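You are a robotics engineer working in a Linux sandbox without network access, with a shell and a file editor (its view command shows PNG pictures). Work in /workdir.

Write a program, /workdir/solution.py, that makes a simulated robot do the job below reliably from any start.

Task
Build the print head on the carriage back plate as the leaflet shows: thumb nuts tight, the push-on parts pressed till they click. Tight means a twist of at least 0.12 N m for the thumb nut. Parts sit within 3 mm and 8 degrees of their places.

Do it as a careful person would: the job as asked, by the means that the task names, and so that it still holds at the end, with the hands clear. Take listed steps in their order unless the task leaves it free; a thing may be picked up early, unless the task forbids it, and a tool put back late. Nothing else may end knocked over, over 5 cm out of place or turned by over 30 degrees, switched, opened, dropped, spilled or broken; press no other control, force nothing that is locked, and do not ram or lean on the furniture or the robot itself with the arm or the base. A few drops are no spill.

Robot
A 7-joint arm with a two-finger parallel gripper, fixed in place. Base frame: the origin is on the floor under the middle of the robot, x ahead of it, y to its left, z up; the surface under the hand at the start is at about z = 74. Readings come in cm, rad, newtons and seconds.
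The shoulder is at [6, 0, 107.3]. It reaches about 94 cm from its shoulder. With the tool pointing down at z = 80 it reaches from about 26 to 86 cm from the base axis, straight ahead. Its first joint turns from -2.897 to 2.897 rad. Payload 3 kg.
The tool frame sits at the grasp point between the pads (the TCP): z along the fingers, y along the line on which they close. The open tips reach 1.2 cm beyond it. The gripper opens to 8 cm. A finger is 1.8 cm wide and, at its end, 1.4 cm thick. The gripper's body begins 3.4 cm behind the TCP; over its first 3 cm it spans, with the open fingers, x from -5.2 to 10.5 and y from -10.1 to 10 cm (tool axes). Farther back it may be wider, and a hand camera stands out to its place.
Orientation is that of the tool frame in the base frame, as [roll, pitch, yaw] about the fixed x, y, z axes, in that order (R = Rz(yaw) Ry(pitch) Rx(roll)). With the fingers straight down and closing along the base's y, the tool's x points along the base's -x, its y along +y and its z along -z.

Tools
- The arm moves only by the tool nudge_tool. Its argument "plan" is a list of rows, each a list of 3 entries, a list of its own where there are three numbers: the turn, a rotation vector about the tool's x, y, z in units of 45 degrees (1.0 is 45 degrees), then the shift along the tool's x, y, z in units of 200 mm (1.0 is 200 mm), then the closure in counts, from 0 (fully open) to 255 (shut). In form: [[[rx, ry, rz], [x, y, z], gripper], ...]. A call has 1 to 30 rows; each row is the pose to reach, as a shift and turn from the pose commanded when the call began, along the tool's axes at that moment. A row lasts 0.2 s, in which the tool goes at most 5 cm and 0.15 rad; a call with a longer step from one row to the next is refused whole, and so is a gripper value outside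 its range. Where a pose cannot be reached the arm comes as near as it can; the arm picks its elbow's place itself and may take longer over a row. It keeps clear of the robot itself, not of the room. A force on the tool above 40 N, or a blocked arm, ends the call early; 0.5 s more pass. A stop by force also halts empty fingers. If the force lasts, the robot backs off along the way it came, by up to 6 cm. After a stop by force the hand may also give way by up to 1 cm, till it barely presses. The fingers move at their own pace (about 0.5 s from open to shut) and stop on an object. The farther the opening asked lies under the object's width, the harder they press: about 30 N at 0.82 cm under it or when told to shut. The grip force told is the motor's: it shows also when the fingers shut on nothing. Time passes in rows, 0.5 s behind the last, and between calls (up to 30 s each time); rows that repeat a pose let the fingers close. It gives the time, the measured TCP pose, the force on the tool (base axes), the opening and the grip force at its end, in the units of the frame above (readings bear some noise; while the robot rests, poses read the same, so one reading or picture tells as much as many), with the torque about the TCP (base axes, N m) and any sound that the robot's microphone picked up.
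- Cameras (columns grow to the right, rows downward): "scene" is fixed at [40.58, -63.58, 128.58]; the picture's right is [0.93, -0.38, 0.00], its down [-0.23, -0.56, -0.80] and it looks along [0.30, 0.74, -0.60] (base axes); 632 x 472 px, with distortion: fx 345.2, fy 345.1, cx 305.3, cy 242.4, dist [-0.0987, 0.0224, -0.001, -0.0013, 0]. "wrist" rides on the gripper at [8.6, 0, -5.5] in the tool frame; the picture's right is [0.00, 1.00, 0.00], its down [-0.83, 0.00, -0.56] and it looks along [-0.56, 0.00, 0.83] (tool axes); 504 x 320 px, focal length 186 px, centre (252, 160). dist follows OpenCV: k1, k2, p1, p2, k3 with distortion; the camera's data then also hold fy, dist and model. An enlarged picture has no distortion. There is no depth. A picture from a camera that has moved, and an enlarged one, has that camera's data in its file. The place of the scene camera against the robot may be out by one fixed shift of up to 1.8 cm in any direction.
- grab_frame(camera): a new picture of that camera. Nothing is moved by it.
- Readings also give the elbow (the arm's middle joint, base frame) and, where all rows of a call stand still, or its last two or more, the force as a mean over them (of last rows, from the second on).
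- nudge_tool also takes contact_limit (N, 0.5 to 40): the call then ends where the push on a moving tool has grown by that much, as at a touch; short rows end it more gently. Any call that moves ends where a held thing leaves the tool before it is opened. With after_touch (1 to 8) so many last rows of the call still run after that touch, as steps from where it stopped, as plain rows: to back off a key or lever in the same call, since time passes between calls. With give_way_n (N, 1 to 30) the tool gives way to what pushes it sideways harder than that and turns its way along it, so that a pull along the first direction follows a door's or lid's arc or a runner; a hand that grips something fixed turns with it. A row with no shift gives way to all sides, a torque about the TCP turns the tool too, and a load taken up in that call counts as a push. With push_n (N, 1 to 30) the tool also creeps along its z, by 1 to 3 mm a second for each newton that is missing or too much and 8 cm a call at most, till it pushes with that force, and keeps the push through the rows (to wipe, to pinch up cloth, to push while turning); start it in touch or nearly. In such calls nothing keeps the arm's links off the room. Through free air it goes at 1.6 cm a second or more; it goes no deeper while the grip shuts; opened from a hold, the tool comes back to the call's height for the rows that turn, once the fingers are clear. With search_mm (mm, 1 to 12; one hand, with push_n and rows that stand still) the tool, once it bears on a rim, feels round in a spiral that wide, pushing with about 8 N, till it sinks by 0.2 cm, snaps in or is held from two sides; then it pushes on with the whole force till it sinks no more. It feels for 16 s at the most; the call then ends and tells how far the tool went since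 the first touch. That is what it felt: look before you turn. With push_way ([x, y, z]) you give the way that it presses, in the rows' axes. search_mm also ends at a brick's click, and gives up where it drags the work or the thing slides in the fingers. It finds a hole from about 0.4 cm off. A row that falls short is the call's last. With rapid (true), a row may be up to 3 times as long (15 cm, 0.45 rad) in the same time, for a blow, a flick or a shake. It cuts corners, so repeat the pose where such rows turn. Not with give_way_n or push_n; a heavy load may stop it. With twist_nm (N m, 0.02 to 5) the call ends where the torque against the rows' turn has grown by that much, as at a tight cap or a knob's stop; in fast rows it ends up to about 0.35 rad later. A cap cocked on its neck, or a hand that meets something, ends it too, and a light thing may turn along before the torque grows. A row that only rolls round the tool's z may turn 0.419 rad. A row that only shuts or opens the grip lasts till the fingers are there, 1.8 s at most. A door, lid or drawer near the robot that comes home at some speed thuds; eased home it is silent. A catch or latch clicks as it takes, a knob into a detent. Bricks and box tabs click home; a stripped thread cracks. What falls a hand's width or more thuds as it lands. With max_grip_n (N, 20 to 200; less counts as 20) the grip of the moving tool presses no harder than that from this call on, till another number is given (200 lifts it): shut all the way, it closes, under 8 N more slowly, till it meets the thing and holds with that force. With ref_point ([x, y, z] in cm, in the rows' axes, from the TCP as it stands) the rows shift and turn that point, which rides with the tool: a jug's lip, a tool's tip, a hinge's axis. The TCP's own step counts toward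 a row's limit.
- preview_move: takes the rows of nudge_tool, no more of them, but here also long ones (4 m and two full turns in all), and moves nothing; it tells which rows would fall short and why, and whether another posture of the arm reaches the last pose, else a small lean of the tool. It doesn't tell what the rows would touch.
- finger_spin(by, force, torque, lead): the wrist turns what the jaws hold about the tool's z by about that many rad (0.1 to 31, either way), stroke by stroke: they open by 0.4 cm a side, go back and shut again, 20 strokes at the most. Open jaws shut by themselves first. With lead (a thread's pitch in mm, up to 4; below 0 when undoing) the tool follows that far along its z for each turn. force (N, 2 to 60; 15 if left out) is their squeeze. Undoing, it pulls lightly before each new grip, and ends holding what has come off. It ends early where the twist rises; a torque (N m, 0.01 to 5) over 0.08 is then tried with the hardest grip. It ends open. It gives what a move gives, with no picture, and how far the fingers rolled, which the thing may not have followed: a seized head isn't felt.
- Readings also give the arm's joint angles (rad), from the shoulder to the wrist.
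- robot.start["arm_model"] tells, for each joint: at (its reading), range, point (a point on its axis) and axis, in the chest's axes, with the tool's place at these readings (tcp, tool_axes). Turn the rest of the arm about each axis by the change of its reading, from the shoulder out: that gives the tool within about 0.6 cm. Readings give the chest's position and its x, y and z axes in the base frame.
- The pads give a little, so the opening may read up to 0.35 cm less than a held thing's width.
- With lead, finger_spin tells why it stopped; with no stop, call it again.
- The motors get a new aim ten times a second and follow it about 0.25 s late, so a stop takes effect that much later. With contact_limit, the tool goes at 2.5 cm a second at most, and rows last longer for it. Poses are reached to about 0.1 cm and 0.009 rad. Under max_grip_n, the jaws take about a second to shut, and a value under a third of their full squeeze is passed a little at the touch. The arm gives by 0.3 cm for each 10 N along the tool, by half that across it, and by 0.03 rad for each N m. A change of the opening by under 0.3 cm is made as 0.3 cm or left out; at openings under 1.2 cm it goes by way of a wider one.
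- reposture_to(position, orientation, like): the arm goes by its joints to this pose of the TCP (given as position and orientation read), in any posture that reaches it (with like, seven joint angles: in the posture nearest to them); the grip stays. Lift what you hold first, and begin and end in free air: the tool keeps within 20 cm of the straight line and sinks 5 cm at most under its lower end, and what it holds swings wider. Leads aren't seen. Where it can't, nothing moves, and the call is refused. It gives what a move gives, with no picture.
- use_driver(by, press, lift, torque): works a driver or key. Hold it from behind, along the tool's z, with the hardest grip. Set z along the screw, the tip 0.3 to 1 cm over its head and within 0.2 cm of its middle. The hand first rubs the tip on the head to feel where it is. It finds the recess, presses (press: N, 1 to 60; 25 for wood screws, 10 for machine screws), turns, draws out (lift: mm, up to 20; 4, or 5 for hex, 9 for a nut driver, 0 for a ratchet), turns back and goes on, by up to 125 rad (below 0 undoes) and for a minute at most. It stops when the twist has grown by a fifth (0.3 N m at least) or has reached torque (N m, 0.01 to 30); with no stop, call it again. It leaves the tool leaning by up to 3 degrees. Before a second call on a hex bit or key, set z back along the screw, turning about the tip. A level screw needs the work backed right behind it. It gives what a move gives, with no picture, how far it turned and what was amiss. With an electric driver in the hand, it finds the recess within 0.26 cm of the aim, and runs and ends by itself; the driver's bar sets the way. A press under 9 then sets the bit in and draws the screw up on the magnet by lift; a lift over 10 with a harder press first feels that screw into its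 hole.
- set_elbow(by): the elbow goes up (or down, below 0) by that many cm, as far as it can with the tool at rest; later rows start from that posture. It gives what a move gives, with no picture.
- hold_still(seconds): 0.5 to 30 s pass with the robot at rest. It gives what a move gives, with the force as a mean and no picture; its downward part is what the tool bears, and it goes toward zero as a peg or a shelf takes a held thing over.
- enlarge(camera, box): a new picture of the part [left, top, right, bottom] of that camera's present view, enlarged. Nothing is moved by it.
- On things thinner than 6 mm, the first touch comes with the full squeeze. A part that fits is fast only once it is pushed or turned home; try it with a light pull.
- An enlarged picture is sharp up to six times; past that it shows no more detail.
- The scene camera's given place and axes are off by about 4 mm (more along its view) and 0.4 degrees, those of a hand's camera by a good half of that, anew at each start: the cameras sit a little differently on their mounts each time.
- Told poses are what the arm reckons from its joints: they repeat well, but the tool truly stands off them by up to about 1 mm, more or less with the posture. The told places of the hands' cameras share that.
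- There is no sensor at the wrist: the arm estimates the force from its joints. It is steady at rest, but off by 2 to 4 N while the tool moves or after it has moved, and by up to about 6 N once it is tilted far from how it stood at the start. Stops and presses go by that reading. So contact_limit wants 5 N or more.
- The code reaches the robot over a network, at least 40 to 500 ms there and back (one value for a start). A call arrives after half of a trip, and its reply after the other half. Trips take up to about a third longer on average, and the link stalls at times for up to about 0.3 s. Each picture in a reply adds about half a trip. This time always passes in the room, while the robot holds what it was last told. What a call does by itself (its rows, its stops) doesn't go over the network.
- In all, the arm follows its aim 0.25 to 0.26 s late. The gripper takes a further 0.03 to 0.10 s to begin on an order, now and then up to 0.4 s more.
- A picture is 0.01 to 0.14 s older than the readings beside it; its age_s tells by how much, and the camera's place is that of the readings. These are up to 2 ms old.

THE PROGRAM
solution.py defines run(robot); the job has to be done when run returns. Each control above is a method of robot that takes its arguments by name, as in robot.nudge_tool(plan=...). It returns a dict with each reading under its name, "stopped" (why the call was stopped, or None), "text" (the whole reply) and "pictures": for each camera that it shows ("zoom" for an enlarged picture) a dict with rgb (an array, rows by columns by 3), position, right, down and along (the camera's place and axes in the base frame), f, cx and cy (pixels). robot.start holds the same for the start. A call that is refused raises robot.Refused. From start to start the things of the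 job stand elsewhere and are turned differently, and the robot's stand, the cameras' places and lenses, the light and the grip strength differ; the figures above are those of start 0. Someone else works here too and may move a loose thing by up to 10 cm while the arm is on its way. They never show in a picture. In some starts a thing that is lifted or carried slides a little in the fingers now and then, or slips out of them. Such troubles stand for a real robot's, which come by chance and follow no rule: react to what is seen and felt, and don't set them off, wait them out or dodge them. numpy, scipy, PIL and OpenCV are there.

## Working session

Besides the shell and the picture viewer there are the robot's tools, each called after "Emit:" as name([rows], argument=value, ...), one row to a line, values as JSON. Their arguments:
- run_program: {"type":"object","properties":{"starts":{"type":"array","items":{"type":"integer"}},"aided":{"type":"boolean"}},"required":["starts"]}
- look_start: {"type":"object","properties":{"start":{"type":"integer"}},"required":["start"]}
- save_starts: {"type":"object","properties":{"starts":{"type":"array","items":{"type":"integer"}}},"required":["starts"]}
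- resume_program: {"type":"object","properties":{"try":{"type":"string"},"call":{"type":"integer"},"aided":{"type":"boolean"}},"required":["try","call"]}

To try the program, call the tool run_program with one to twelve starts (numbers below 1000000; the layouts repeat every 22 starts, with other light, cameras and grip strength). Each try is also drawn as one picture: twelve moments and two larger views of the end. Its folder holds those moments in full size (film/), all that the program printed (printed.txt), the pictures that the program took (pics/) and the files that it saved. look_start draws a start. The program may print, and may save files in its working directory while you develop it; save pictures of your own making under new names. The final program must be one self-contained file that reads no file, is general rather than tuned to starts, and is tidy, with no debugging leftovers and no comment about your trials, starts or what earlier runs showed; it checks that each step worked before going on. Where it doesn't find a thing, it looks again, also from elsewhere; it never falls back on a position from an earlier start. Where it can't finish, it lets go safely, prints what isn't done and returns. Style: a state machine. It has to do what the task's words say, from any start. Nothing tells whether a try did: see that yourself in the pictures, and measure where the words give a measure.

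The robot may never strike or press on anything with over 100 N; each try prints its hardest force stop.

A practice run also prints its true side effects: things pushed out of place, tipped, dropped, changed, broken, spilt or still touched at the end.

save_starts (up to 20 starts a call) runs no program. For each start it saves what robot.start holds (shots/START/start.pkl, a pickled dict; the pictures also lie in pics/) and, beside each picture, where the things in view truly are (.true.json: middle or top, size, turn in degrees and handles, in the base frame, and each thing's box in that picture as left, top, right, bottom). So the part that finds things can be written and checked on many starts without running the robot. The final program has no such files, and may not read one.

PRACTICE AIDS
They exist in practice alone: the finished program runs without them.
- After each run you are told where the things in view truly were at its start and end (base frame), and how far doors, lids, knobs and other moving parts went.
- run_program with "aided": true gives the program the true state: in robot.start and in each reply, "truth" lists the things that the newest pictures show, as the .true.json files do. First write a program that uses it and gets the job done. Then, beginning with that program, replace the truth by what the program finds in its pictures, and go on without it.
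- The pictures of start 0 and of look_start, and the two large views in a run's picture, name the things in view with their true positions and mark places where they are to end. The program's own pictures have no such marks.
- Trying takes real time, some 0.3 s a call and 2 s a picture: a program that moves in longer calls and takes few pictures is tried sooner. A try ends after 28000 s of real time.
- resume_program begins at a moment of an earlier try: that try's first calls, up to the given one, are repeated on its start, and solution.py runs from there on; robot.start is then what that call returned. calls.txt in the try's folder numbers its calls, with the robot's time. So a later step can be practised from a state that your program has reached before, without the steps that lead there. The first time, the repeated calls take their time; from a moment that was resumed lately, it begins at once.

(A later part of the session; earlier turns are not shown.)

```bash
cd /workdir; cat src/g_plan.py; cat dev/build.py; cat dev/m_note.py
```

```text
# ----------------------------------------------------------------------------------------------
# What stands on the bench, and where the hand has room
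# ----------------------------------------------------------------------------------------------

CELL = 0.2
CELLS = 640
TALLEST_PART = 4.6
WALL = 5.2
LEAFLET_SLOPE = 1.45
MARGINS = (0.0, 0.2, 0.4, 0.6, 1.0, 1.4)


class Bench:
    """The things on the bench, and a map of heights in which all that is neither wood nor a part is furniture."""

    def __init__(self, frame):
        self.holder, self.back = Thing(HOLDER, frame), Thing(BACK, frame)
        self.mounted = [self.back]
        self.loose = []
        self.failed = []  # poses of the tool at which a part could not be taken
        self.corner = frame[:2, 3] - CELL * CELLS / 2
        self.grid = np.dstack([self.corner + CELL * np.dstack(np.mgrid[:CELLS, :CELLS][::-1]), np.full((CELLS, CELLS), TABLE)])
        self.slant = np.full((CELLS, CELLS), np.inf)
        self.free = np.zeros((CELLS, CELLS), bool)
        self.furniture = np.zeros((CELLS, CELLS), np.float32)

    @property
    def things(self):
        return [self.holder, *self.mounted, *self.loose]

    @property
    def sure_things(self):
        return [thing for thing in self.things if thing.sure]

    def seat_of(self, step):
        return self.back.frame @ shift(*step.seat)

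    def follow(self, thing, frame):
        """Shifts and turns the print head in its holder so that one of its parts lies under the frame."""
        change = level_change(thing.frame, frame)
        for part in self.mounted:
            part.frame = change @ part.frame

    def add(self, thing):
        """Lists a loose part in place of any that were thought to be where it is, unless they were seen better."""
        rivals = [other for other in self.loose if other.overlaps(thing)]
        if thing.merit == math.inf or all(other.merit < thing.merit for other in rivals):
            self.loose = [other for other in self.loose if other not in rivals] + [thing]

    def has_room_for(self, thing):
        """Whether a part can be where it seems to be: not in the bench, the holder, a loose part or one of its kind."""
        x, y, _ = apply(inverse(self.holder.frame), thing.middle)
        in_holder = abs(x) < 8.8 and abs(y - 0.5) < 5.2 and not thing.perched
        others = [other for other in self.sure_things if other.kind is thing.kind or (other in self.loose and other.kind is not PLATE)]
        return thing.corners[:, 2].min() > TABLE - 0.4 and not in_holder and not any(other.overlaps(thing) for other in others)

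    def may_hold(self, point):
        """Whether a part could lie with its middle at the point, which is neither in the air nor deep in furniture."""
        row, column = self.cells(point)
        near = self.heights()[max(row - 10, 0) : row + 11, max(column - 10, 0) : column + 11]
        return near.min() < WALL + 5 * self.free[row, column] and point[2] - TABLE < near.max() + 3

    def cells(self, points):
        columns, rows = np.moveaxis(np.clip((points[..., :2] - self.corner) / CELL + 0.5, 0, CELLS - 1).astype(int), -1, 0)
        return rows, columns

    def record(self, picture):
        """Takes note of where the bench is free; of all pictures, the one from most nearly above counts."""
        explained = bare_wood(picture)
        for thing in self.things:
            explained |= grown(silhouette(picture, thing), 8)
        pixels = picture.project(self.grid)
        slant = np.linalg.norm(self.grid[..., :2] - picture.camera[:2, 3], axis=2)
        better = picture.inside(pixels) & (slant < self.slant + 0.5)
        self.slant[better] = slant[better]
        self.free[better] = sample(explained.astype(np.float32), pixels)[better] > 0.9
        for thing in self.things:
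            self.free |= self._draw(np.zeros((CELLS, CELLS), np.float32), thing) > 0
        self._raise_furniture()

    def _raise_furniture(self):
        """Furniture is taken to rise from its foot like a hill, and large pieces to start with a wall."""
        seen = np.isfinite(self.slant)
        labels, _ = ndimage.label(ndimage.binary_opening(self.free & seen, disc(2)))
        floor = np.isin(labels, np.nonzero(np.bincount(labels.ravel())[1:] * CELL**2 > 300)[0] + 1)
        blocked = ndimage.binary_opening(~floor & seen, disc(1)).astype(np.uint8)
        large = np.zeros_like(blocked)
        for contour in cv2.findContours(blocked, cv2.RETR_EXTERNAL, cv2.CHAIN_APPROX_SIMPLE)[0]:
            hull = cv2.convexHull(contour)
            if cv2.contourArea(contour) * CELL**2 > 25:
                cv2.fillPoly(large, [hull if cv2.contourArea(hull) * CELL**2 < 400 else contour], 1)
        large = large[tuple(ndimage.distance_transform_edt(~seen, return_distances=False, return_indices=True))] | large
        large = cv2.morphologyEx(large, cv2.MORPH_CLOSE, disc(1.6 / CELL))
        depth, leaflets = ndimage.distance_transform_edt(blocked | large) * CELL, self._leaflet_depth(large)
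        others = np.maximum((depth > 0) * (0.8 + 1.5 * depth), large * WALL)
        self.furniture = np.where(leaflets > 0, LEAFLET_SLOPE * leaflets, others).clip(max=28).astype(np.float32)

    def _leaflet_depth(self, large):
        """The leaflets stand well behind the holder and lean back: how far each of their cells is from their foot."""
        square = cv2.getRotationMatrix2D((CELLS / 2, CELLS / 2), math.degrees(yaw_of(self.holder.frame)), 1)
        behind = cv2.warpAffine(large, square, large.shape, flags=cv2.INTER_NEAREST) > 0
        behind[: CELLS // 2 + round(19 / CELL)] = False
        depth = (np.cumsum(behind, axis=0) * CELL).astype(np.float32)
        return cv2.warpAffine(depth, square, large.shape, flags=cv2.WARP_INVERSE_MAP) * large

    def _draw(self, heights, thing):
        for corners, _, _ in thing.kind.shape.solids:
            corners = apply(thing.frame, corners)
            hull = cv2.convexHull(np.round((corners[:, :2] - self.corner) / CELL * 16).astype(np.int32))
            left, top, width, height = cv2.boundingRect(np.clip(hull // 16, 0, CELLS - 1))
            window = heights[top : top + height + 1, left : left + width + 1]
            solid = np.zeros(window.shape, np.float32)
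            cv2.fillConvexPoly(solid, hull - 16 * np.int32([left, top]), corners[:, 2].max() - TABLE, shift=4)
            np.maximum(window, solid, out=window)
        return heights

    def heights(self, without=(), added=()):
        heights = self.furniture.copy()
        for thing in (*self.things, *added):
            if thing not in without:
                self._draw(heights, thing)
        return heights


class Room:
    """The room that the bench leaves, if some things are taken away and others are added."""

    def __init__(self, bench, without=(), added=()):
        self.bench = bench
        heights = bench.heights(without, added)
        self.layers = [TABLE + cv2.dilate(heights, disc(margin / CELL)) for margin in MARGINS]

    def around(self, points, below=0.0):
        """The widest margin that the points keep sideways; below zero, how deep they would strike something."""
        cells = self.bench.cells(points)
        depths = [(layer[cells] + below - points[:, 2]).max() for layer in self.layers]
        return max((margin for margin, depth in zip(MARGINS, depths) if depth <= 0), default=-depths[0])

    def for_hand(self, tool, opening):
        points, below = hand_points(round(opening, 1))
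        return self.around(apply(tool, points), below)

    def sight(self, tool, point):
        """Whether the camera has a free view of the point."""
        return self.around(np.linspace(point, apply(tool, (8.6, 0, -5.5)), 30)[3:]) >= 0.2

    def travel_height(self, start, end, opening, load=None):
        """The height of the tool at which it and the points that it carries pass over everything on the way."""
        points, below = hand_points(round(opening, 1))
        if load is not None:
            points, below = np.vstack([points, load]), np.concatenate([below, np.zeros(len(load))])
        least = TALLEST_PART if norm(end[:2, 3] - start[:2, 3]) > 3 else 0
        needs = []
        for tool in [start, *path(start, end, 1.2, 0.1)]:
            placed = apply(tool, points)
            ground = np.maximum(self.layers[4][self.bench.cells(placed)], TABLE + least)
            needs.append(tool[2, 3] + (ground + below - placed[:, 2]).max())
        return max(needs) + 0.8


# ----------------------------------------------------------------------------------------------
# Choosing how to take a part and where to bring it
# ----------------------------------------------------------------------------------------------

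SPARE_OPENING = 0.9
HOVER = 4.0
DRAG = 7.0
DRAG_OPENING = 1.0
LEANS = np.radians((0, 8, -8, 16, -16, 22, -22, 28, -28, -36))
SKEWS = np.radians((-50, -40, -30, -20, -10, 10, 20, 30, 40, 50))
LIFTS = (0.4, 0.7, 1.0)
RIGHTING_LEAN = math.radians(-50)
HEADINGS = np.arange(24) * FULL_TURN / 24


@dataclass
class Grasp:
    grip: Grip
    heading: float
    lean: float
    skew: float  # the angle by which the closing fingers turn the part
    tool: np.ndarray
    room: float = 0.0
    merit: float = 0.0

    @property
    def opening(self):
        return self.grip.width / math.cos(self.skew) + 2.8 * abs(math.tan(self.skew)) + SPARE_OPENING


def hand_over(point, heading, lean):
    """The pose of the tool above the point at which the fingertips are on its level."""
    return tool_pose(point + Z * (1.2 * math.cos(lean) + 0.9 * abs(math.sin(lean))), heading, lean)


def tips_on(thing, grip, lean):
    """Where the fingertips take a part that lies level."""
    tips = apply(thing.frame, grip.point)
    if thing.upright:
        return tips
    low, high = thing.corners[:, 2].min(), thing.corners[:, 2].max()
    middle = thing.kind.middle.copy()
    if lean == RIGHTING_LEAN:
        middle[2] = max(middle[2], thing.kind.top - 0.5)
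    return np.append((tips if grip.axis[2] else apply(thing.frame, middle))[:2], max(low + 0.15, high - 1.7))


def headings_for(thing, grip):
    """The headings of the hand at which the fingers close along the grip's axis, on a part that lies level."""
    if not thing.kind.period and abs(thing.frame[2, 2]) > 0.5:
        return HEADINGS
    axis = thing.frame[:3, :3] @ grip.axis if thing.kind.period else np.cross(thing.frame[:3, 2], Z)
    return [math.atan2(axis[1], axis[0]) + side * math.pi / 2 for side in SIDES] if abs(axis[2]) < 0.5 else []


def grasps(thing, room, leans, skews=(0,), lifts=(0,)):
    """All ways within reach to take the thing, the best first; lifts make the fingers take it higher up."""
    tilt, up = thing.tilt, thing.up
    level = Thing(thing.kind, inverse(tilt) @ thing.frame)
    top = apply(level.frame, thing.kind.painted)[:, 2].max()
    found = []
    for grip in (grip for grip in thing.kind.grips if grip.fallen or level.upright):
        for heading, lean, skew, lift in product(headings_for(level, grip), leans, skews, lifts):
            tips = tips_on(level, grip, lean) + Z * lift
            grasp = Grasp(grip, heading + skew, lean, skew, tilt @ hand_over(tips, heading + skew, lean))
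            if abs(skew) > grip.skew or grasp.opening > FULL_OPENING or (lift and tips[2] > top - 0.35):
                continue
            if in_reach(grasp.tool) and in_reach(shift(*HOVER * up) @ grasp.tool):
                failures = sum(norm(twist_between(tool, grasp.tool) * (1, 1, 1, 3, 3, 3)) < 1 for tool in room.bench.failed)
                ways = (0, 1.5, HOVER) if up[2] < 0.99 else (0,)
                grasp.room = min(room.for_hand(shift(*way * up) @ grasp.tool, grasp.opening) for way in ways) if failures < 2 else -math.inf
                effort = 0.6 * math.acos(min(-grasp.tool[2, 2], 1)) + abs(skew) + 0.5 * lift + 0.06 * abs(wrist_roll(grasp.tool))
                grasp.merit = min(grasp.room, 1.0) + 0.3 * room.sight(grasp.tool, thing.middle) - effort - 0.5 * failures
                found.append(grasp)
    return sorted(found, key=lambda grasp: -grasp.merit)


def best_seating(kind, seat, hold, width, room):
    """(merit, turn of the part on its seat) for a part that has the pose hold in the tool's frame."""
    options = []
    for angle in np.arange(0, FULL_TURN - 0.01, kind.period or FULL_TURN / 24):
        tool = seat @ turn(Z, angle) @ inverse(hold)
        if in_reach(tool):
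            margin = room.for_hand(tool, width + 0.5)
            view = room.sight(tool, seat[:3, 3] + Z)
            options.append((min(margin, 0.6) + 0.3 * view - 0.1 * abs(wrist_roll(tool)), angle))
    return max(options, default=None)


@dataclass
class Plan:
    thing: Thing
    grasp: Grasp
    to_seat: bool  # if not, the part is set down where it can be taken better
    turn_up: bool = False
    drag: np.ndarray = None  # if given, the part is not gripped but dragged so far

    def __post_init__(self):
        self.hold = inverse(nudged(self.grasp.tool, np.append(np.zeros(5), -self.grasp.skew))) @ self.thing.frame


def mounting_plan(thing, seat, room):
    """A plan that takes an upright part straight to its seat."""
    for grasp in grasps(thing, room, LEANS[:1]) if thing.upright else ():
        plan = Plan(thing, grasp, to_seat=True)
        if grasp.grip.mounts and grasp.room >= 0.2 and best_seating(thing.kind, seat, plan.hold, grasp.grip.width, room):
            return plan
    return None


def righting_plan(thing, room):
    """A plan that takes a fallen part with a steep lean, so that the hand can turn it up, or at least half way."""
    spout = thing.kind.spout
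    for grasp in grasps(thing, room, [RIGHTING_LEAN]):
        comes_up = direction(grasp.heading) @ thing.frame[:3, :3]
        half_way = thing.frame[2, 2] < -0.7 if spout is None else comes_up @ spout > 0.7
        if grasp.room >= 0.2 and (comes_up[2] > 0.7 or half_way):
            return Plan(thing, grasp, to_seat=False, turn_up=True)
    return None


def shifting_plan(thing, room, least_room=0.2):
    """A plan that takes the part in whichever way there is."""
    for skews, lifts in (((0,), (0,)), ((0,), LIFTS), (SKEWS, (0,)), (SKEWS[4:6], LIFTS)):
        for grasp in grasps(thing, room, LEANS, skews, lifts):
            if grasp.room >= least_room:
                return Plan(thing, grasp, to_seat=False)
    return None


def useful_plan(thing, seat, room):
    return mounting_plan(thing, seat, room) if thing.upright else righting_plan(thing, room)


def clearing_plan(thing, bench):
    """A plan that takes away a loose neighbour which keeps the hand from the part."""
    others = sorted((other for other in bench.loose if other is not thing), key=lambda other: norm(other.middle - thing.middle))
    near = [other for other in others[:6] if norm(other.middle - thing.middle) < 17]
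    if shifting_plan(thing, Room(bench, [thing, *near])):
        for group in (group for count in (1, 2, 3) for group in combinations(near, count)):
            if shifting_plan(thing, Room(bench, [thing, *group])):
                plan = best_of(shifting_plan(other, Room(bench, [other])) for other in group)
                if plan:
                    return plan
    return None


def dragging_plan(thing, bench):
    """A plan that sets the fingertips behind the part and drags it to where it can be taken."""
    room, crowded = Room(bench, [thing]), Room(bench)
    outline = apply(thing.frame, thing.kind.shape.points) + 0.1 * Z
    plans = []
    for heading, side in product(HEADINGS, SIDES):
        way = side * direction(heading)
        if min(room.around(outline + distance * way) for distance in np.arange(1, DRAG + 1)) < 0.2:
            continue
        rear = thing.middle - way * ((thing.middle - thing.corners) @ way).max()
        for lean, gap in product(LEANS, (1.3, 1.8, 2.3)):
            tool = hand_over((*(rear - gap * way)[:2], TABLE + 0.4), heading, lean)
            poses = [shift(*distance * way) @ tool for distance in np.linspace(0, gap + DRAG, 5)]
            if all(map(in_reach, poses)) and crowded.for_hand(tool, DRAG_OPENING) >= 0.2:
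                margin = min(room.for_hand(one, DRAG_OPENING) for one in poses)
                if margin >= 0.2:
                    grasp = Grasp(Grip(X, DRAG_OPENING - SPARE_OPENING, ()), heading, lean, 0, tool, margin)
                    grasp.merit = min(margin, 1.0) - 0.6 * abs(lean) - 0.3 * norm(thing.middle[:2] - tool[:2, 3])
                    plans.append(Plan(thing, grasp, to_seat=False, drag=(gap - 0.9 + DRAG) * way))
                    break
    for plan in sorted(plans, key=lambda plan: -plan.grasp.merit):
        if shifting_plan(Thing(thing.kind, shift(*DRAG * unit(plan.drag)) @ thing.frame), room, 0.6):
            return plan
    return None


def best_of(plans):
    return max(filter(None, plans), key=lambda plan: plan.grasp.merit + plan.to_seat + plan.thing.share, default=None)


def plan_for(things, seat, bench):
    """The most direct plan that brings one of the parts nearer to the seat; with no seat, out into the open."""
    rooms = [(thing, Room(bench, [thing])) for thing in things]
    return (
        (seat is not None and best_of(useful_plan(thing, seat, room) for thing, room in rooms))
        or best_of(shifting_plan(thing, room) for thing, room in rooms)
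        or best_of(clearing_plan(thing, bench) for thing in things)
        or best_of(dragging_plan(thing, bench) for thing in things if not thing.perched)
        or best_of(shifting_plan(thing, room, -0.3) for thing, room in rooms)
    )


def hemmed_in(bench, steps):
    """The loose parts that the hand would no longer get at when their turn comes."""
    found = []
    for thing in bench.loose:
        last = max(index for index, step in enumerate(steps) if step.kind is thing.kind)
        built = [Thing(step.kind, bench.seat_of(step)) for step in steps[:last]]
        if not shifting_plan(thing, Room(bench, bench.loose, built), 0.4):
            found.append(thing)
    return found


def free_spots(bench, near):
    """Spots in easy reach with much room round them, the best first."""
    room = ndimage.distance_transform_edt((bench.heights() == 0) & np.isfinite(bench.slant))[::10, ::10].ravel() * CELL
    spots = bench.grid[::10, ::10].reshape(-1, 3)
    radii = np.linalg.norm(spots[:, :2] - SHOULDER[:2], axis=1)
    distances = sum(np.linalg.norm(spots - place, axis=1) for place in (near, bench.holder.middle))
    merits = np.minimum(room, 9) - 0.3 * np.maximum(np.abs(radii - 52) - 8, 0) - 0.04 * distances
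    return spots[np.argsort(-merits)[:12]]


def gaps_below(tool, hold, plan):
    """How far the held part and the hand are above the bench."""
    points, below = hand_points(round(plan.grasp.opening, 1))
    part = apply(tool @ hold, plan.thing.kind.shape.corners)[:, 2].min()
    return np.array([part, (apply(tool, points)[:, 2] - below).min() - 0.1]) - TABLE


def setting_down(plan, hold, seat, bench):
    """The tool's pose at which the held part rests on a free spot, from where it can be taken further."""
    kind, room = plan.thing.kind, Room(bench)

    def mishap(lean):
        part, hand = gaps_below(tool_pose(TABLE * Z, 0, lean), hold, plan)
        return plan.grasp.lean + math.pi / 2 - lean + 0.35 * max(part - hand, 0)

    lean = min(plan.grasp.lean + np.radians(np.arange(50, 91)), key=mishap) if plan.turn_up else plan.grasp.lean
    fallback = None
    for spot in free_spots(bench, plan.thing.middle):
        for heading in polar(spot)[1] + np.radians(sorted(range(-105, 196, 15), key=abs)):
            tool = tool_pose(spot, heading, lean)
            tool[2, 3] -= gaps_below(tool, hold, plan).min()
            clear = room.around(apply(shift(z=0.3) @ tool @ hold, kind.shape.points)) >= 1.0
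            if clear and in_reach(tool) and room.for_hand(tool, plan.grasp.opening) >= 0.6:
                rest = settled(kind, tool @ hold)
                outward = direction(polar(spot)[1])
                if all(useful_plan(Thing(kind, shift(*way * outward) @ rest), seat, room) for way in (0, -2, 2)):
                    return tool
                fallback = tool if fallback is None else fallback
    return fallback


def settled(kind, frame):
    """The pose in which the part comes to rest on the bench if it is let go."""
    level = inverse(Thing(kind, frame).tilt) @ frame
    return shift(z=TABLE - apply(level, kind.shape.corners)[:, 2].min()) @ level
import sys,glob
# build.py [letters] [dev main files] [NAME=value ...]
letters=sys.argv[1] if len(sys.argv)>1 else 'abcdefghijklmnop'
s=''.join(open(f).read() for f in sorted(glob.glob('/workdir/src/*.py')) if f.split('/')[-1][0] in letters)
for m in sys.argv[2:]: s+='\n\n'+(m if '=' in m else open(m).read())
compile(s,'solution.py','exec')
open('/workdir/solution.py','w').write(s); print(len(s.splitlines()),'lines')
import sys as _sys, pickle as _pk, time as _tm, traceback as _tb, os as _os
SKIP_NUTS=False
RESUME=None
ONLY_SURVEY=False
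DROPS=0.0
ON_JIG=0.8
DROP_KINDS=None
HOT_ERR=0.0
STOP_AT=None
_tos=Job.tool_on_seat
Job.tool_on_seat=lambda s:(shift(*HOT_ERR*s.bench.back.frame[:3,1]) if s.step.kind is HOT_END else np.eye(4))@_tos(s)
_DROPPED=set()
_RNG=[]
_TRUTH={}
_N=[0]; _T0=_tm.time(); _JOB=[None]; _CALLS=[0]
def _fmt(v):
    if isinstance(v,(float,np.floating)): return f'{v:.2f}'
    if isinstance(v,(np.ndarray,list,tuple)):
        try: return '['+' '.join((f'{x:.3f}' if len(v)==6 and i>2 else f'{x:.2f}').replace('0.','.') if abs(x)<1 else f'{x:.2f}' for i,x in enumerate(np.ravel(v)))+']'
        except Exception: return str(v)
    return str(v)
def extra(r):
    std={'stopped','text','time_s','position','orientation','ft_force','wrist_torque','gripper_width','grasp_force','joint angles','elbow','chest position','chest axes','pictures','truth','joints allow a turn about the tool\'s z of','mean force'}
    d={k:v for k,v in r.items() if k not in std and not k.startswith('stopped')}
    return (str(d) if d else '')+' '+(str(r['stopped']).replace('stopped in ','').replace('the force on the tool changed by as much as was asked','touch').split('; the commanded')[0][:90] if r['stopped'] else '')
_LOG=open('log.txt','w')
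def note(*a,pictures=()):
    tag=''
    for p,things in pictures:
        im=cv2.resize((255*(p.rgb[...,::-1]/255.)**0.8).astype('uint8'),None,fx=1,fy=1); keep=p.blockers
        for t in things:
            T=inverse(p.camera)@t.frame
            pts,px,n=p.visible_edges(t.kind.shape,T)
            if not len(pts): continue
            off,w=p.nearest_edges(px,n,2)
            for q,o,ww in zip(px,off,w): cv2.circle(im,tuple(int(round(v*16)) for v in q),10,(0,255,0) if (ww>0 and abs(o)<1.2) else (255,0,255),-1,cv2.LINE_AA,4)
        im=np.ascontiguousarray(im[::-1,::-1]); cv2.putText(im,f'{_N[0]} {a[0]}',(4,16),0,.5,(255,255,255)); cv2.imwrite(f'n{_N[0]:03d}.jpg',im)
        _dump(dict(rgb=p.rgb,f=p.focal,cx=p.centre[0]+.5,cy=p.centre[1]+.5,tool=p.tool,camera=p.camera,things=[(t.kind.name,t.frame) for t in things],opening=_JOB[0].arm.opening,truth=_TRUTH.get(id(p.rgb)),blockers=[(_names().get(id(s)),f) for s,f in keep]),f'n{_N[0]:03d}.pkl')
        tag+=f' #{_N[0]}'; _N[0]+=1
    _LOG.write(f"{_JOB[0].arm.reply['time_s']:.0f} "+' '.join(_fmt(v) for v in a)+tag+'\n'); _LOG.flush()
def _objects():
    o={}
    for k in (*KINDS,HOLDER,BACK):
        o['K'+k.name]=k; o['S'+k.name]=k.shape
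        for i,g in enumerate(k.grips): o[f'G{i}{k.name}']=g
    return o
def _names(): return {id(v):k for k,v in _objects().items()}
def _dump(obj,path):
    names=_names()
    class P(_pk.Pickler):
        def persistent_id(s,o): return 'robot' if isinstance(o,_Spy) else names.get(id(o))
    with open(path,'wb') as f: P(f).dump(obj)
def _load(path,robot=None):
    objs={**_objects(),'robot':robot}
    class U(_pk.Unpickler):
        def persistent_load(s,k): return objs[k]
        def find_class(s,m,n): return globals()[n] if n in('Job','Arm','Eye','Bench','Thing','Step','Plan','Grasp','Picture','Shape','Grip') else super().find_class(m,n)
    return U(open(path,'rb')).load()
def _plain(o):
    if isinstance(o,(Job,Arm,Eye,Bench,Thing,Step,Plan,Grasp)): return o
def checkpoint(job):
    import io,zlib,copyreg
    grid=job.bench.grid; job.bench.grid=None; names=_names()
    class P(_pk.Pickler):
        def persistent_id(s,o): return 'robot' if isinstance(o,_Spy) else ('C'+o.__name__ if o in _CLASSES else None) if isinstance(o,type) else names.get(id(o))
    b=io.BytesIO(); P(b).dump(job); job.bench.grid=grid
    open(f'state{_CALLS[0]}.z','wb').write(zlib.compress(b.getvalue(),1)); _LOG.write(f'-- call {_CALLS[0]} real {_tm.time()-_T0:.0f}\n')
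    if ONLY_SURVEY or (STOP_AT and any(s.thing is not None and s.kind.name==STOP_AT for s in job.steps)): raise StopIteration
_CLASSES=(Job,Arm,Eye,Bench,Thing,Step,Plan,Grasp)
def restore(path,robot=None):
    import io,zlib
    objs={**_objects(),'robot':robot,**{'C'+c.__name__:c for c in _CLASSES}}
    class U(_pk.Unpickler):
        def persistent_load(s,k): return objs[k]
    job=U(io.BytesIO(zlib.decompress(open(path,'rb').read()))).load()
    job.bench.grid=Bench(job.bench.holder.frame).grid
    for k,v in vars(Bench(job.bench.holder.frame)).items(): job.bench.__dict__.setdefault(k,v)
    return job
class _Spy:
    def __init__(s,r): s._r=r; s.start=r.start; s.Refused=r.Refused; s.f=open('replies.txt','w')
    def __getattr__(s,name):
        def call(**k):
            job=_JOB[0]; cut=None
            if DROPS and name=='nudge_tool' and job.hold is not None and 'contact_limit' not in k and len(k['plan'])>2 and _sys._getframe(4).f_code.co_name=='carry' and job.steps.index(job.step) not in _DROPPED:
                if not _RNG: _RNG.append(np.random.default_rng(int(abs(s.start['position'][0])*1000)+int(_tm.time())))
                g=_RNG[0]; _DROPPED.add(job.steps.index(job.step))
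                if g.random()<DROPS and (DROP_KINDS is None or job.step.kind.name in DROP_KINDS):
                    rel=[apply(inverse(job.bench.holder.frame)@job.arm.aim,np.array(row[1])*20) for row in k['plan']]
                    on=[i for i,p in enumerate(rel) if abs(p[0])<8.5+job.step.kind.radius*.5 and abs(p[1]-.5)<5+job.step.kind.radius*.5]
                    cut=int(g.choice(on[:max(1,len(on)-1)])) if on and g.random()<ON_JIG else int(g.integers(len(rel)))
                    rows=(k['plan']+k['plan'][-1:]*2)[:cut+3]; wide=closure_for(job.arm.opening+0.5)
                    _CALLS[0]+=1; s._r.nudge_tool(plan=[[a,b,wide if i>=cut else c] for i,(a,b,c) in enumerate(rows)])
                    k=dict(plan=[[[0,0,0],[0,0,0],255]])
            _CALLS[0]+=1; r=getattr(s._r,name)(**k)
            if name=='enlarge' and 'truth' in r: _TRUTH[id(r['pictures']['zoom']['rgb'])]=r['truth']
            if cut is not None: r=dict(r,stopped='injected drop')
            if name not in('enlarge','grab_frame'): s.f.write(f"#{_CALLS[0]} {name} { {a:(b if a!='plan' else len(b)) for a,b in k.items()} }\n{r['text']}\n"); s.f.flush()
            for line in r['text'].split('\n'):
                if any(w in line for w in('sound','heard','thud','crack','left the')): _LOG.write(f"{r['time_s']:.0f} ! {line}\n")
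            return r
        return call
def run(robot):
    spy=_Spy(robot)
    if RESUME:
        js=[(restore(f'/workdir/runs/{r}/state{c}.z',spy),c) for r,c in (RESUME if isinstance(RESUME,list) else [RESUME])]
        j,_CALLS[0]=min(js,key=lambda jc:norm(np.subtract(jc[0].arm.reply['position'],spy.start['position'])))
        j.__dict__.setdefault('faint',[]); j.__dict__.setdefault('pushes',0)
        for s,n in zip(j.steps,leaflet()): vars(s).update({k:v for k,v in vars(n).items() if k not in('thing','tries','sure')})
    else: j=Job(spy)
    _JOB[0]=j
    try: j.run(j.choose) if RESUME else j.run()
    except StopIteration: pass
    except Exception: print(_tb.format_exc()[-900:])
    finally:
        if j.bench: 
            cv2.imwrite('map.png',cv2.applyColorMap((np.sqrt(j.bench.heights()/30)*255).astype('u1'),cv2.COLORMAP_TURBO)[::-1])
        print('done',sum(s.thing is not None for s in j.steps),'real',round(_tm.time()-_T0),'cpu',round(_tm.process_time()))
```

```bash
cd /workdir; sed -n 1,330p src/h_job.py
```

```text
# ----------------------------------------------------------------------------------------------
# The job, as a state machine: each state is a method that returns the next state
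# ----------------------------------------------------------------------------------------------

SURVEY_HEIGHT = 25.0
SURVEY_SPOTS = [(x, y) for row, y in enumerate((-20, -2, 16)) for x in (-23, 0, 23)[:: 1 - 2 * (row % 2)]]
OUTER_SPOTS = [(42, 12), (42, -10), (30, -34), (10, -34), (-10, -34), (-30, -34), (-42, -10), (-42, 12)]
LOOK_GAP = 2.3
OVER_PINS = 0.35
MOST_TRIES = 18
MOST_PUSHES = 3
DITHERS = ((0, 0), (0, 0), (0.1, 0), (-0.1, 0), (0, 0.08), (0, -0.08))  # added to the aim after each miss of the pins
SEAT_TOLERANCE = 0.26
CLICK_FORCES = (23, 30)

PITCH = 0.08
THREAD = 0.48  # how far a nut has to be screwed down
STROKE_LIMIT = 2.55
STROKE_OPENING = 2.6
TIGHT = 0.22  # N m
NUT_GRIP = 30  # N; the pads then slip on the nut before its thread comes to harm


class Job:
    def __init__(self, robot):
        self.arm = Arm(robot)
        self.eye = Eye(robot, self.arm)
        self.steps = leaflet()
        self.bench = None
        self.step = None
        self.plan = None
        self.hold = None  # the pose of the held part in the tool's frame
        self.angle = 0.0  # by how much that part is to be turned on its seat
        self.goal = None  # the pose of the tool once that part is home
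        self.pushes = 0  # how often that part has been pushed or turned since it was let go
        self.fast = False  # whether that part has clicked home or resists the twist
        self.left = 0.0  # how far that part has still to go down
        self.hints = []  # doubtful sightings of parts
        self.faint = []  # where a part showed only faintly from close by; found there again, it is believed
        self.sought = None  # a part that has left its place, as it was last
        self.searched = []  # where it has been looked for from close by
        self.places = None  # where a missing part is still to be looked for
        self.tumbled = {CLAMP}  # the kinds of parts that may lie other than upright
        self.early = []  # parts to be moved into the open before the print head is in the way

    def run(self, state=None):
        state = state or self.find_jig
        while state is not None:
            try:
                state = state()
            except self.arm.robot.Refused as refusal:
                state = None if state in (self.let_go, self.finish) else self.give_up(f"a move was refused ({refusal})")
        self.report()

    # ---- moving and looking ----

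    def travel(self, target, opening=None):
        """Rises, passes over everything and sinks to the target; tells whether it arrived."""
        arm = self.arm
        load = None if self.hold is None else apply(self.hold, self.plan.thing.kind.shape.points)
        for _ in range(2):
            height = Room(self.bench).travel_height(arm.aim, target, max(arm.opening, opening or 0), load)
            up, over = (shift(z=max(height - end[2, 3], 0)) @ end for end in (arm.aim, target))
            passed = (up[2, 3] < arm.aim[2, 3] + 0.1 or arm.move(up)) and arm.move(over, opening)
            if not arm.untwist():
                return passed and (over[2, 3] < target[2, 3] + 0.01 or arm.move(target))
        return False

    @property
    def holding(self):
        return self.arm.opening > 0.5

    def block(self, picture, thing, others=None):
        """Tells the picture what may hide the thing in it."""
        back = inverse(picture.camera)
        near = [other for other in others or self.bench.things if norm(other.middle - thing.middle) < other.kind.radius + thing.kind.radius + 4]
        picture.blockers = [(other.kind.shape, back @ other.frame) for other in near if other is not thing]
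        picture.blockers.append((finger_shape(self.arm.opening), back @ picture.tool))
        if self.hold is not None and thing is not self.plan.thing:
            picture.blockers.append((self.plan.thing.kind.shape, back @ picture.tool @ self.hold))

    def picture_of(self, thing, margin, also=np.zeros((0, 3))):
        picture = self.eye.on(np.vstack([thing.corners, also]), margin)
        self.block(picture, thing)
        return picture

    def go_to_see(self, spot, heading, height, slant):
        """Goes to where the camera looks down on the spot; tells whether it got there."""
        room = Room(self.bench)
        for lean, way in product(np.radians((0, 7, 14, 21, 28)), (heading, polar(spot)[1])):
            tool = tool_pose((0, 0, 0), way, lean)
            tool[:3, 3] = spot + height * (Z - math.tan(slant + lean) * direction(way)) - (tool @ self.eye.mount)[:3, 3]
            if in_reach(tool) and room.for_hand(tool, FULL_OPENING) > 1 and self.travel(tool, FULL_OPENING):
                return True
        return False

    def scan(self, spot, heading):
        """Looks at the bench round the spot and brings the list of loose parts up to date."""
        bench = self.bench
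        if not self.go_to_see(np.append(spot[:2], TABLE), heading, SURVEY_HEIGHT, 0.27):
            return None
        picture = self.eye.enlarged((252, 88), 1.8)
        for thing in list(bench.loose):
            if picture.inside(picture.project(thing.corners), 4).all():
                self.block(picture, thing)
                fit = fit_pose([picture], thing.kind.shape, thing.frame, LYING, (4, 3, 2, 2))
                if fit.share < 0.45 and fit.counts[0] > 30:
                    note("gone", thing.kind.name, thing.middle, fit.share)
                    bench.loose.remove(thing)
                    self.tumbled.add(thing.kind)
        picture.blockers = []
        found, hints = detect(picture, bench.sure_things, self.tumbled)
        note("scan", spot, [(t.kind.name, t.middle.round(1).tolist(), round(t.share, 2)) for t in found], [(t.kind.name, t.middle[:2].round().tolist(), round(t.share, 2)) for t in hints if t.share > 0.5], pictures=[(picture, found)])
        for thing in filter(bench.has_room_for, found):
            bench.add(thing)
        self.hints += hints
        bench.record(picture)
        return picture

    def examine(self, place, sought):
        """Looks at the place from close by and from three sides; gives the sought part if it lies there in any way."""
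        kind = sought.kind
        pictures = []
        for angle in (-1.1, 0.3, 1.7):
            if self.go_to_see(place, polar(place)[1] + angle, 13 + 0.5 * kind.radius, 0.5):
                pictures.append(self.eye.on([place], max(1.3 * kind.radius, 4.5)))
                self.block(pictures[-1], Thing(kind, pose(place)), self.bench.sure_things)
        if len(pictures) < 2:
            return None
        masks = [traces(picture, kind, self.bench.sure_things) for picture in pictures]
        thing = fit_anyhow(pictures, kind, centre_of(pictures, masks, place, kind.radius), sought.frame)
        paint = max(painted(picture, kind.paint)[silhouette(picture, thing, kind.paint)].mean() for picture in pictures)
        note("examine", kind.name, place, thing.share, paint, thing.middle, thing.frame[2, :3], thing.corners[:, 2].min(), pictures=[(picture, [thing]) for picture in pictures])
        return thing if thing.share > 0.63 and paint > 0.25 and self.bench.has_room_for(thing) else None

    def find_base(self, picture, kind):
        """Finds a mounted part in the picture, and moves the print head along with it."""
        base = next(thing for thing in self.bench.mounted if thing.kind is kind)
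        self.block(picture, base)
        fit = search(picture, kind.shape, [base.frame], 0.24, 0.04, IN_HOLDER)
        note("base", kind.name, fit.share, fit.counts, twist_between(base.frame, fit.frame), pictures=[(picture, [Thing(kind, fit.frame)])])
        if fit.share > 0.55 and fit.counts[0] >= 25:
            self.bench.follow(base, fit.frame)

    def look_at_held(self, points=np.zeros((0, 3))):
        """Finds how the part sits in the fingers; gives the picture, which also shows the points, if that worked."""
        thing = self.plan.thing
        thing.frame = self.arm.tool @ self.hold
        for margin, reach, angles in ((0.5, 0.4, (0,)), (1.2, 1.0, np.arange(-0.7, 0.75, 0.1))):
            picture = self.picture_of(thing, margin, points)
            fit = fit_held(picture, thing.kind.shape, self.hold, reach, angles)
            note("held", fit.share, twist_between(self.hold, fit.frame), fit.spread[[0, 2, 4]], pictures=[(picture, [Thing(thing.kind, picture.tool @ fit.frame)])])
            if fit.share > 0.55:
                self.hold = fit.frame
                return picture
        return None

    # ---- states: getting to know the bench ----

    def find_jig(self):
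        """Calibrates the camera, and looks for the back plate from where the hand is and then all round."""
        arm, eye = self.arm, self.eye
        arm.grip(FULL_OPENING)
        calibrated = eye.calibrate()
        start = polar(arm.tool[:3, 3])[1]
        azimuths = sorted(np.arange(-1.8, 2.5, 0.6), key=lambda azimuth: abs(azimuth - start - 0.1))
        for azimuth in (None, *azimuths):
            if azimuth is not None:
                arm.move(tool_pose(from_polar(48, azimuth, TABLE + 26), azimuth))
                calibrated = calibrated or eye.calibrate()
            for guess in jig_guesses(eye.wide()) if calibrated else ():
                picture = eye.on(apply(guess, JIG_SHAPE.corners), 2)
                halves = [[guess @ turn(Z, half + angle) @ shift(y=-0.5) for angle in (-0.05, 0, 0.05)] for half in (0, math.pi)]
                fits = [search(picture, JIG_SHAPE, frames, 1.5, 0.25, (1, 1, 0.3, 0.002, 0.002, 0.2)) for frames in halves]
                fit = max(fits, key=lambda fit: fit.share)
                note("jig guess", [fit.share for fit in fits], fit.frame[:3, 3], yaw_of(fit.frame))
                if fit.share > 0.6:
                    self.bench = Bench(fit.frame)
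                    return self.measure_jig
        return self.give_up("the back plate was not found")

    def measure_jig(self):
        """Finds the studs exactly, from close by and from three sides."""
        holder = self.bench.holder
        pictures = []
        for angle in (-1.3, 0.2, 1.7):
            if self.travel(tool_pose(holder.frame[:3, 3] + Z * 11, polar(holder.middle)[1] + angle)):
                pictures.append(self.eye.on(apply(holder.frame, JIG_SHAPE.corners), 0.4))
        fit = self.eye.refine(pictures, JIG_SHAPE, holder.frame)
        note("jig", fit.frame[:3, 3], yaw_of(fit.frame), fit.shares, fit.state[:6], fit.state[6:], self.eye.mount[:3, 3], self.arm.reply["grasp_force"])
        if fit.share <= 0.6:
            return self.give_up("the back plate could not be made out")
        self.bench = Bench(pose(fit.frame[:3, 3], Z * yaw_of(fit.frame)))
        return self.survey

    def survey(self):
        bench = self.bench
        frame = bench.holder.frame
        pictures = [self.scan(apply(frame, (*spot, 0)), yaw_of(frame) + math.pi / 2) for spot in SURVEY_SPOTS]
        for picture in filter(None, pictures):
            bench.record(picture)
        return self.follow_hints

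    def missing(self, kind):
        return sum(step.kind is kind and step.thing is None for step in self.steps) > sum(thing.kind is kind for thing in self.bench.loose)

    def follow_hints(self):
        """Looks straight at the doubtful parts, and at what might be a part that is still missing."""
        for hint in self.bench.loose + sorted(self.hints, key=lambda hint: -hint.share)[:40]:
            if (hint in self.bench.loose and not hint.sure) or (hint.merit == 0 and hint.share > 0.4 and self.missing(hint.kind)):
                self.scan(hint.middle, polar(hint.middle)[1] + 0.3)
        self.early = hemmed_in(self.bench, self.steps)
        note("survey", len(self.bench.loose), "missing", [k.name for k in KINDS if self.missing(k)], "early", [t.kind.name for t in self.early])
        return self.choose

    def look_again(self):
        """Looks for the part that is missing, first where it is likeliest to be."""
        kind, frame = self.step.kind, self.bench.holder.frame
        self.tumbled.add(kind)
        if self.places is None:
            hints = sorted((hint for hint in self.hints if hint.kind is kind), key=lambda hint: -hint.share)
            spots = [apply(frame, (*spot, 0)) for spot in sorted(SURVEY_SPOTS + OUTER_SPOTS, key=norm)]
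            self.places = spots[:1] + [hint.middle for hint in hints[:2]] + spots[1:]
        if not self.places:
            return self.give_up(f"no {kind.name} was found")
        self.sought = Thing(kind, shift(*self.places.pop(0) - frame[:3, 3]) @ frame)
        return self.look_round

    def look_round(self):
        """Looks for the sought part round where it was last: on the bench, and then on top of other things."""
        bench, kind, middle = self.bench, self.sought.kind, self.sought.middle
        known, azimuth = bench.sure_things, polar(middle)[1]
        pictures = []
        for offset, angle in ((0, 0.3), (-5, -0.8), (5, 1.4)):
            pictures.append(self.scan(middle + offset * direction(azimuth), azimuth + angle))
            if any(thing.kind is kind and thing not in known for thing in bench.sure_things):
                return self.choose
        pictures = list(filter(None, pictures))
        places = likely_places(pictures, kind, bench.sure_things, middle)
        note("likely", kind.name, [place.round(1).tolist() for place in places[:5]])
        visits = [(sum(norm(place - old) < 1 for old in self.searched), place) for place in places if bench.may_hold(place)]
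        for place in [place for times in (0, 1) for count, place in visits if count == times][:3]:
            thing = self.examine(place, self.sought)
            if thing:
                bench.add(thing)
                self.early.insert(0, thing)
                for picture in pictures:
                    bench.record(picture)
                break
            self.searched.append(place)
        return self.choose

    def seek(self, thing):
        """Strikes a part off the list, to be looked for anew."""
        self.bench.loose = [other for other in self.bench.loose if other is not thing]
        self.tumbled.add(thing.kind)
        self.sought, self.searched = thing, []
        return self.look_round

    # ---- states: taking a part ----

    def choose(self):
        """Picks the next step of the leaflet, a part for it and the way to take that part."""
        bench = self.bench
        checkpoint(self)
        self.step = step = next((step for step in self.steps if step.thing is None), None)
        if step is None:
            return self.finish
        self.early = [thing for thing in self.early if thing in bench.loose]
        things = [thing for thing in bench.loose if thing.kind is step.kind]
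        if not things and not self.early:
            return self.look_again
        step.tries += 1
        if step.tries > MOST_TRIES:
            return self.give_up(f"the {step.kind.name} could not be fitted")
        self.places = None
        self.plan = plan_for(self.early[:1], None, bench) if self.early else plan_for(things, bench.seat_of(step), bench)
        if self.plan:
            return self.measure_head if self.plan.to_seat and step.kind in (PLATE, HOT_END) else self.approach
        if self.early:
            self.early.pop(0)
            return self.choose
        return self.seek(things[0])

    def measure_head(self):
        """Finds how the print head lies in its holder, from above its middle."""
        frame = self.bench.back.frame
        if self.travel(tool_pose(apply(frame, (0, 2.5, 11)), yaw_of(frame) + math.pi / 2), FULL_OPENING):
            self.find_base(self.eye.on(apply(frame, [(*stud, z) for stud in STUDS for z in (2, 5)]), 1.5), self.step.base)
        return self.approach

    def approach(self):
        """Hovers over the part and finds it exactly."""
        plan, thing, kind = self.plan, self.plan.thing, self.plan.thing.kind
        note("approach", thing.kind.name, thing.middle, "seat" if plan.to_seat else "right" if plan.turn_up else "shift" if plan.drag is None else "drag", thing.frame[2, :3], plan.grasp.heading, plan.grasp.lean, plan.grasp.skew, plan.grasp.room)
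        if not self.travel(shift(*HOVER * thing.up) @ plan.grasp.tool, plan.grasp.opening):
            return self.back_off
        picture = self.picture_of(thing, max(5.5 - kind.radius, 1.5))
        angles = (0, -0.08, 0.08) if kind.period or not thing.upright else (0,)
        frames = [nudged(thing.frame, np.array([0, 0, 0, 0, 0, angle])) for angle in angles]
        fit = search(picture, kind.shape, frames, 0.8, 0.08, (0.5, 0.5, 0.04, 0.005, 0.005, 0.2))
        note("close look", fit.share, twist_between(thing.frame, fit.frame), pictures=[(picture, [Thing(thing.kind, fit.frame)])])
        if (fit.share < 0.75 or kind in self.tumbled) and not thing.perched:
            other = identify(picture, kind, picture.project(apply(fit.frame, kind.patch)), kind.rests)
            if other.share > 0.6 and other.evidence > 1.2 * fit.evidence + 5:
                note("lies otherwise", other.share, other.evidence, fit.evidence, twist_between(fit.frame, other.frame), pictures=[(picture, [Thing(kind, other.frame)])])
                thing.frame = other.frame
                return self.choose
        faint = any(norm(place - apply(fit.frame, kind.middle)) < 0.3 for place in self.faint)
        if fit.share < (0.36 if faint else 0.58):
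            self.faint.append(apply(fit.frame, kind.middle))
            return self.seek(thing)
        tool = level_change(thing.frame, fit.frame) @ plan.grasp.tool
        thing.frame = fit.frame
        self.plan = replace(plan, grasp=replace(plan.grasp, tool=tool))
        if not self.arm.move(shift(*(HOVER - 1) * thing.up) @ tool) or self.arm.descend(np.linspace(0, HOVER - 1, 7)[1:], 12, up=thing.up):
            return self.back_off
        return self.take if plan.drag is None else self.drag

    def drag(self):
        arm, plan = self.arm, self.plan
        arm.follow([shift(*done * plan.drag) @ arm.aim for done in np.linspace(0, 1, 17)[1:]], contact_limit=14)
        note("dragged", twist_between(plan.grasp.tool, arm.tool), extra(arm.reply))
        arm.move(shift(*-0.8 * unit(plan.drag)) @ arm.aim)
        arm.rise(HOVER)
        plan.thing.frame = shift(*DRAG * unit(plan.drag)) @ plan.thing.frame
        return self.seek(plan.thing)
```

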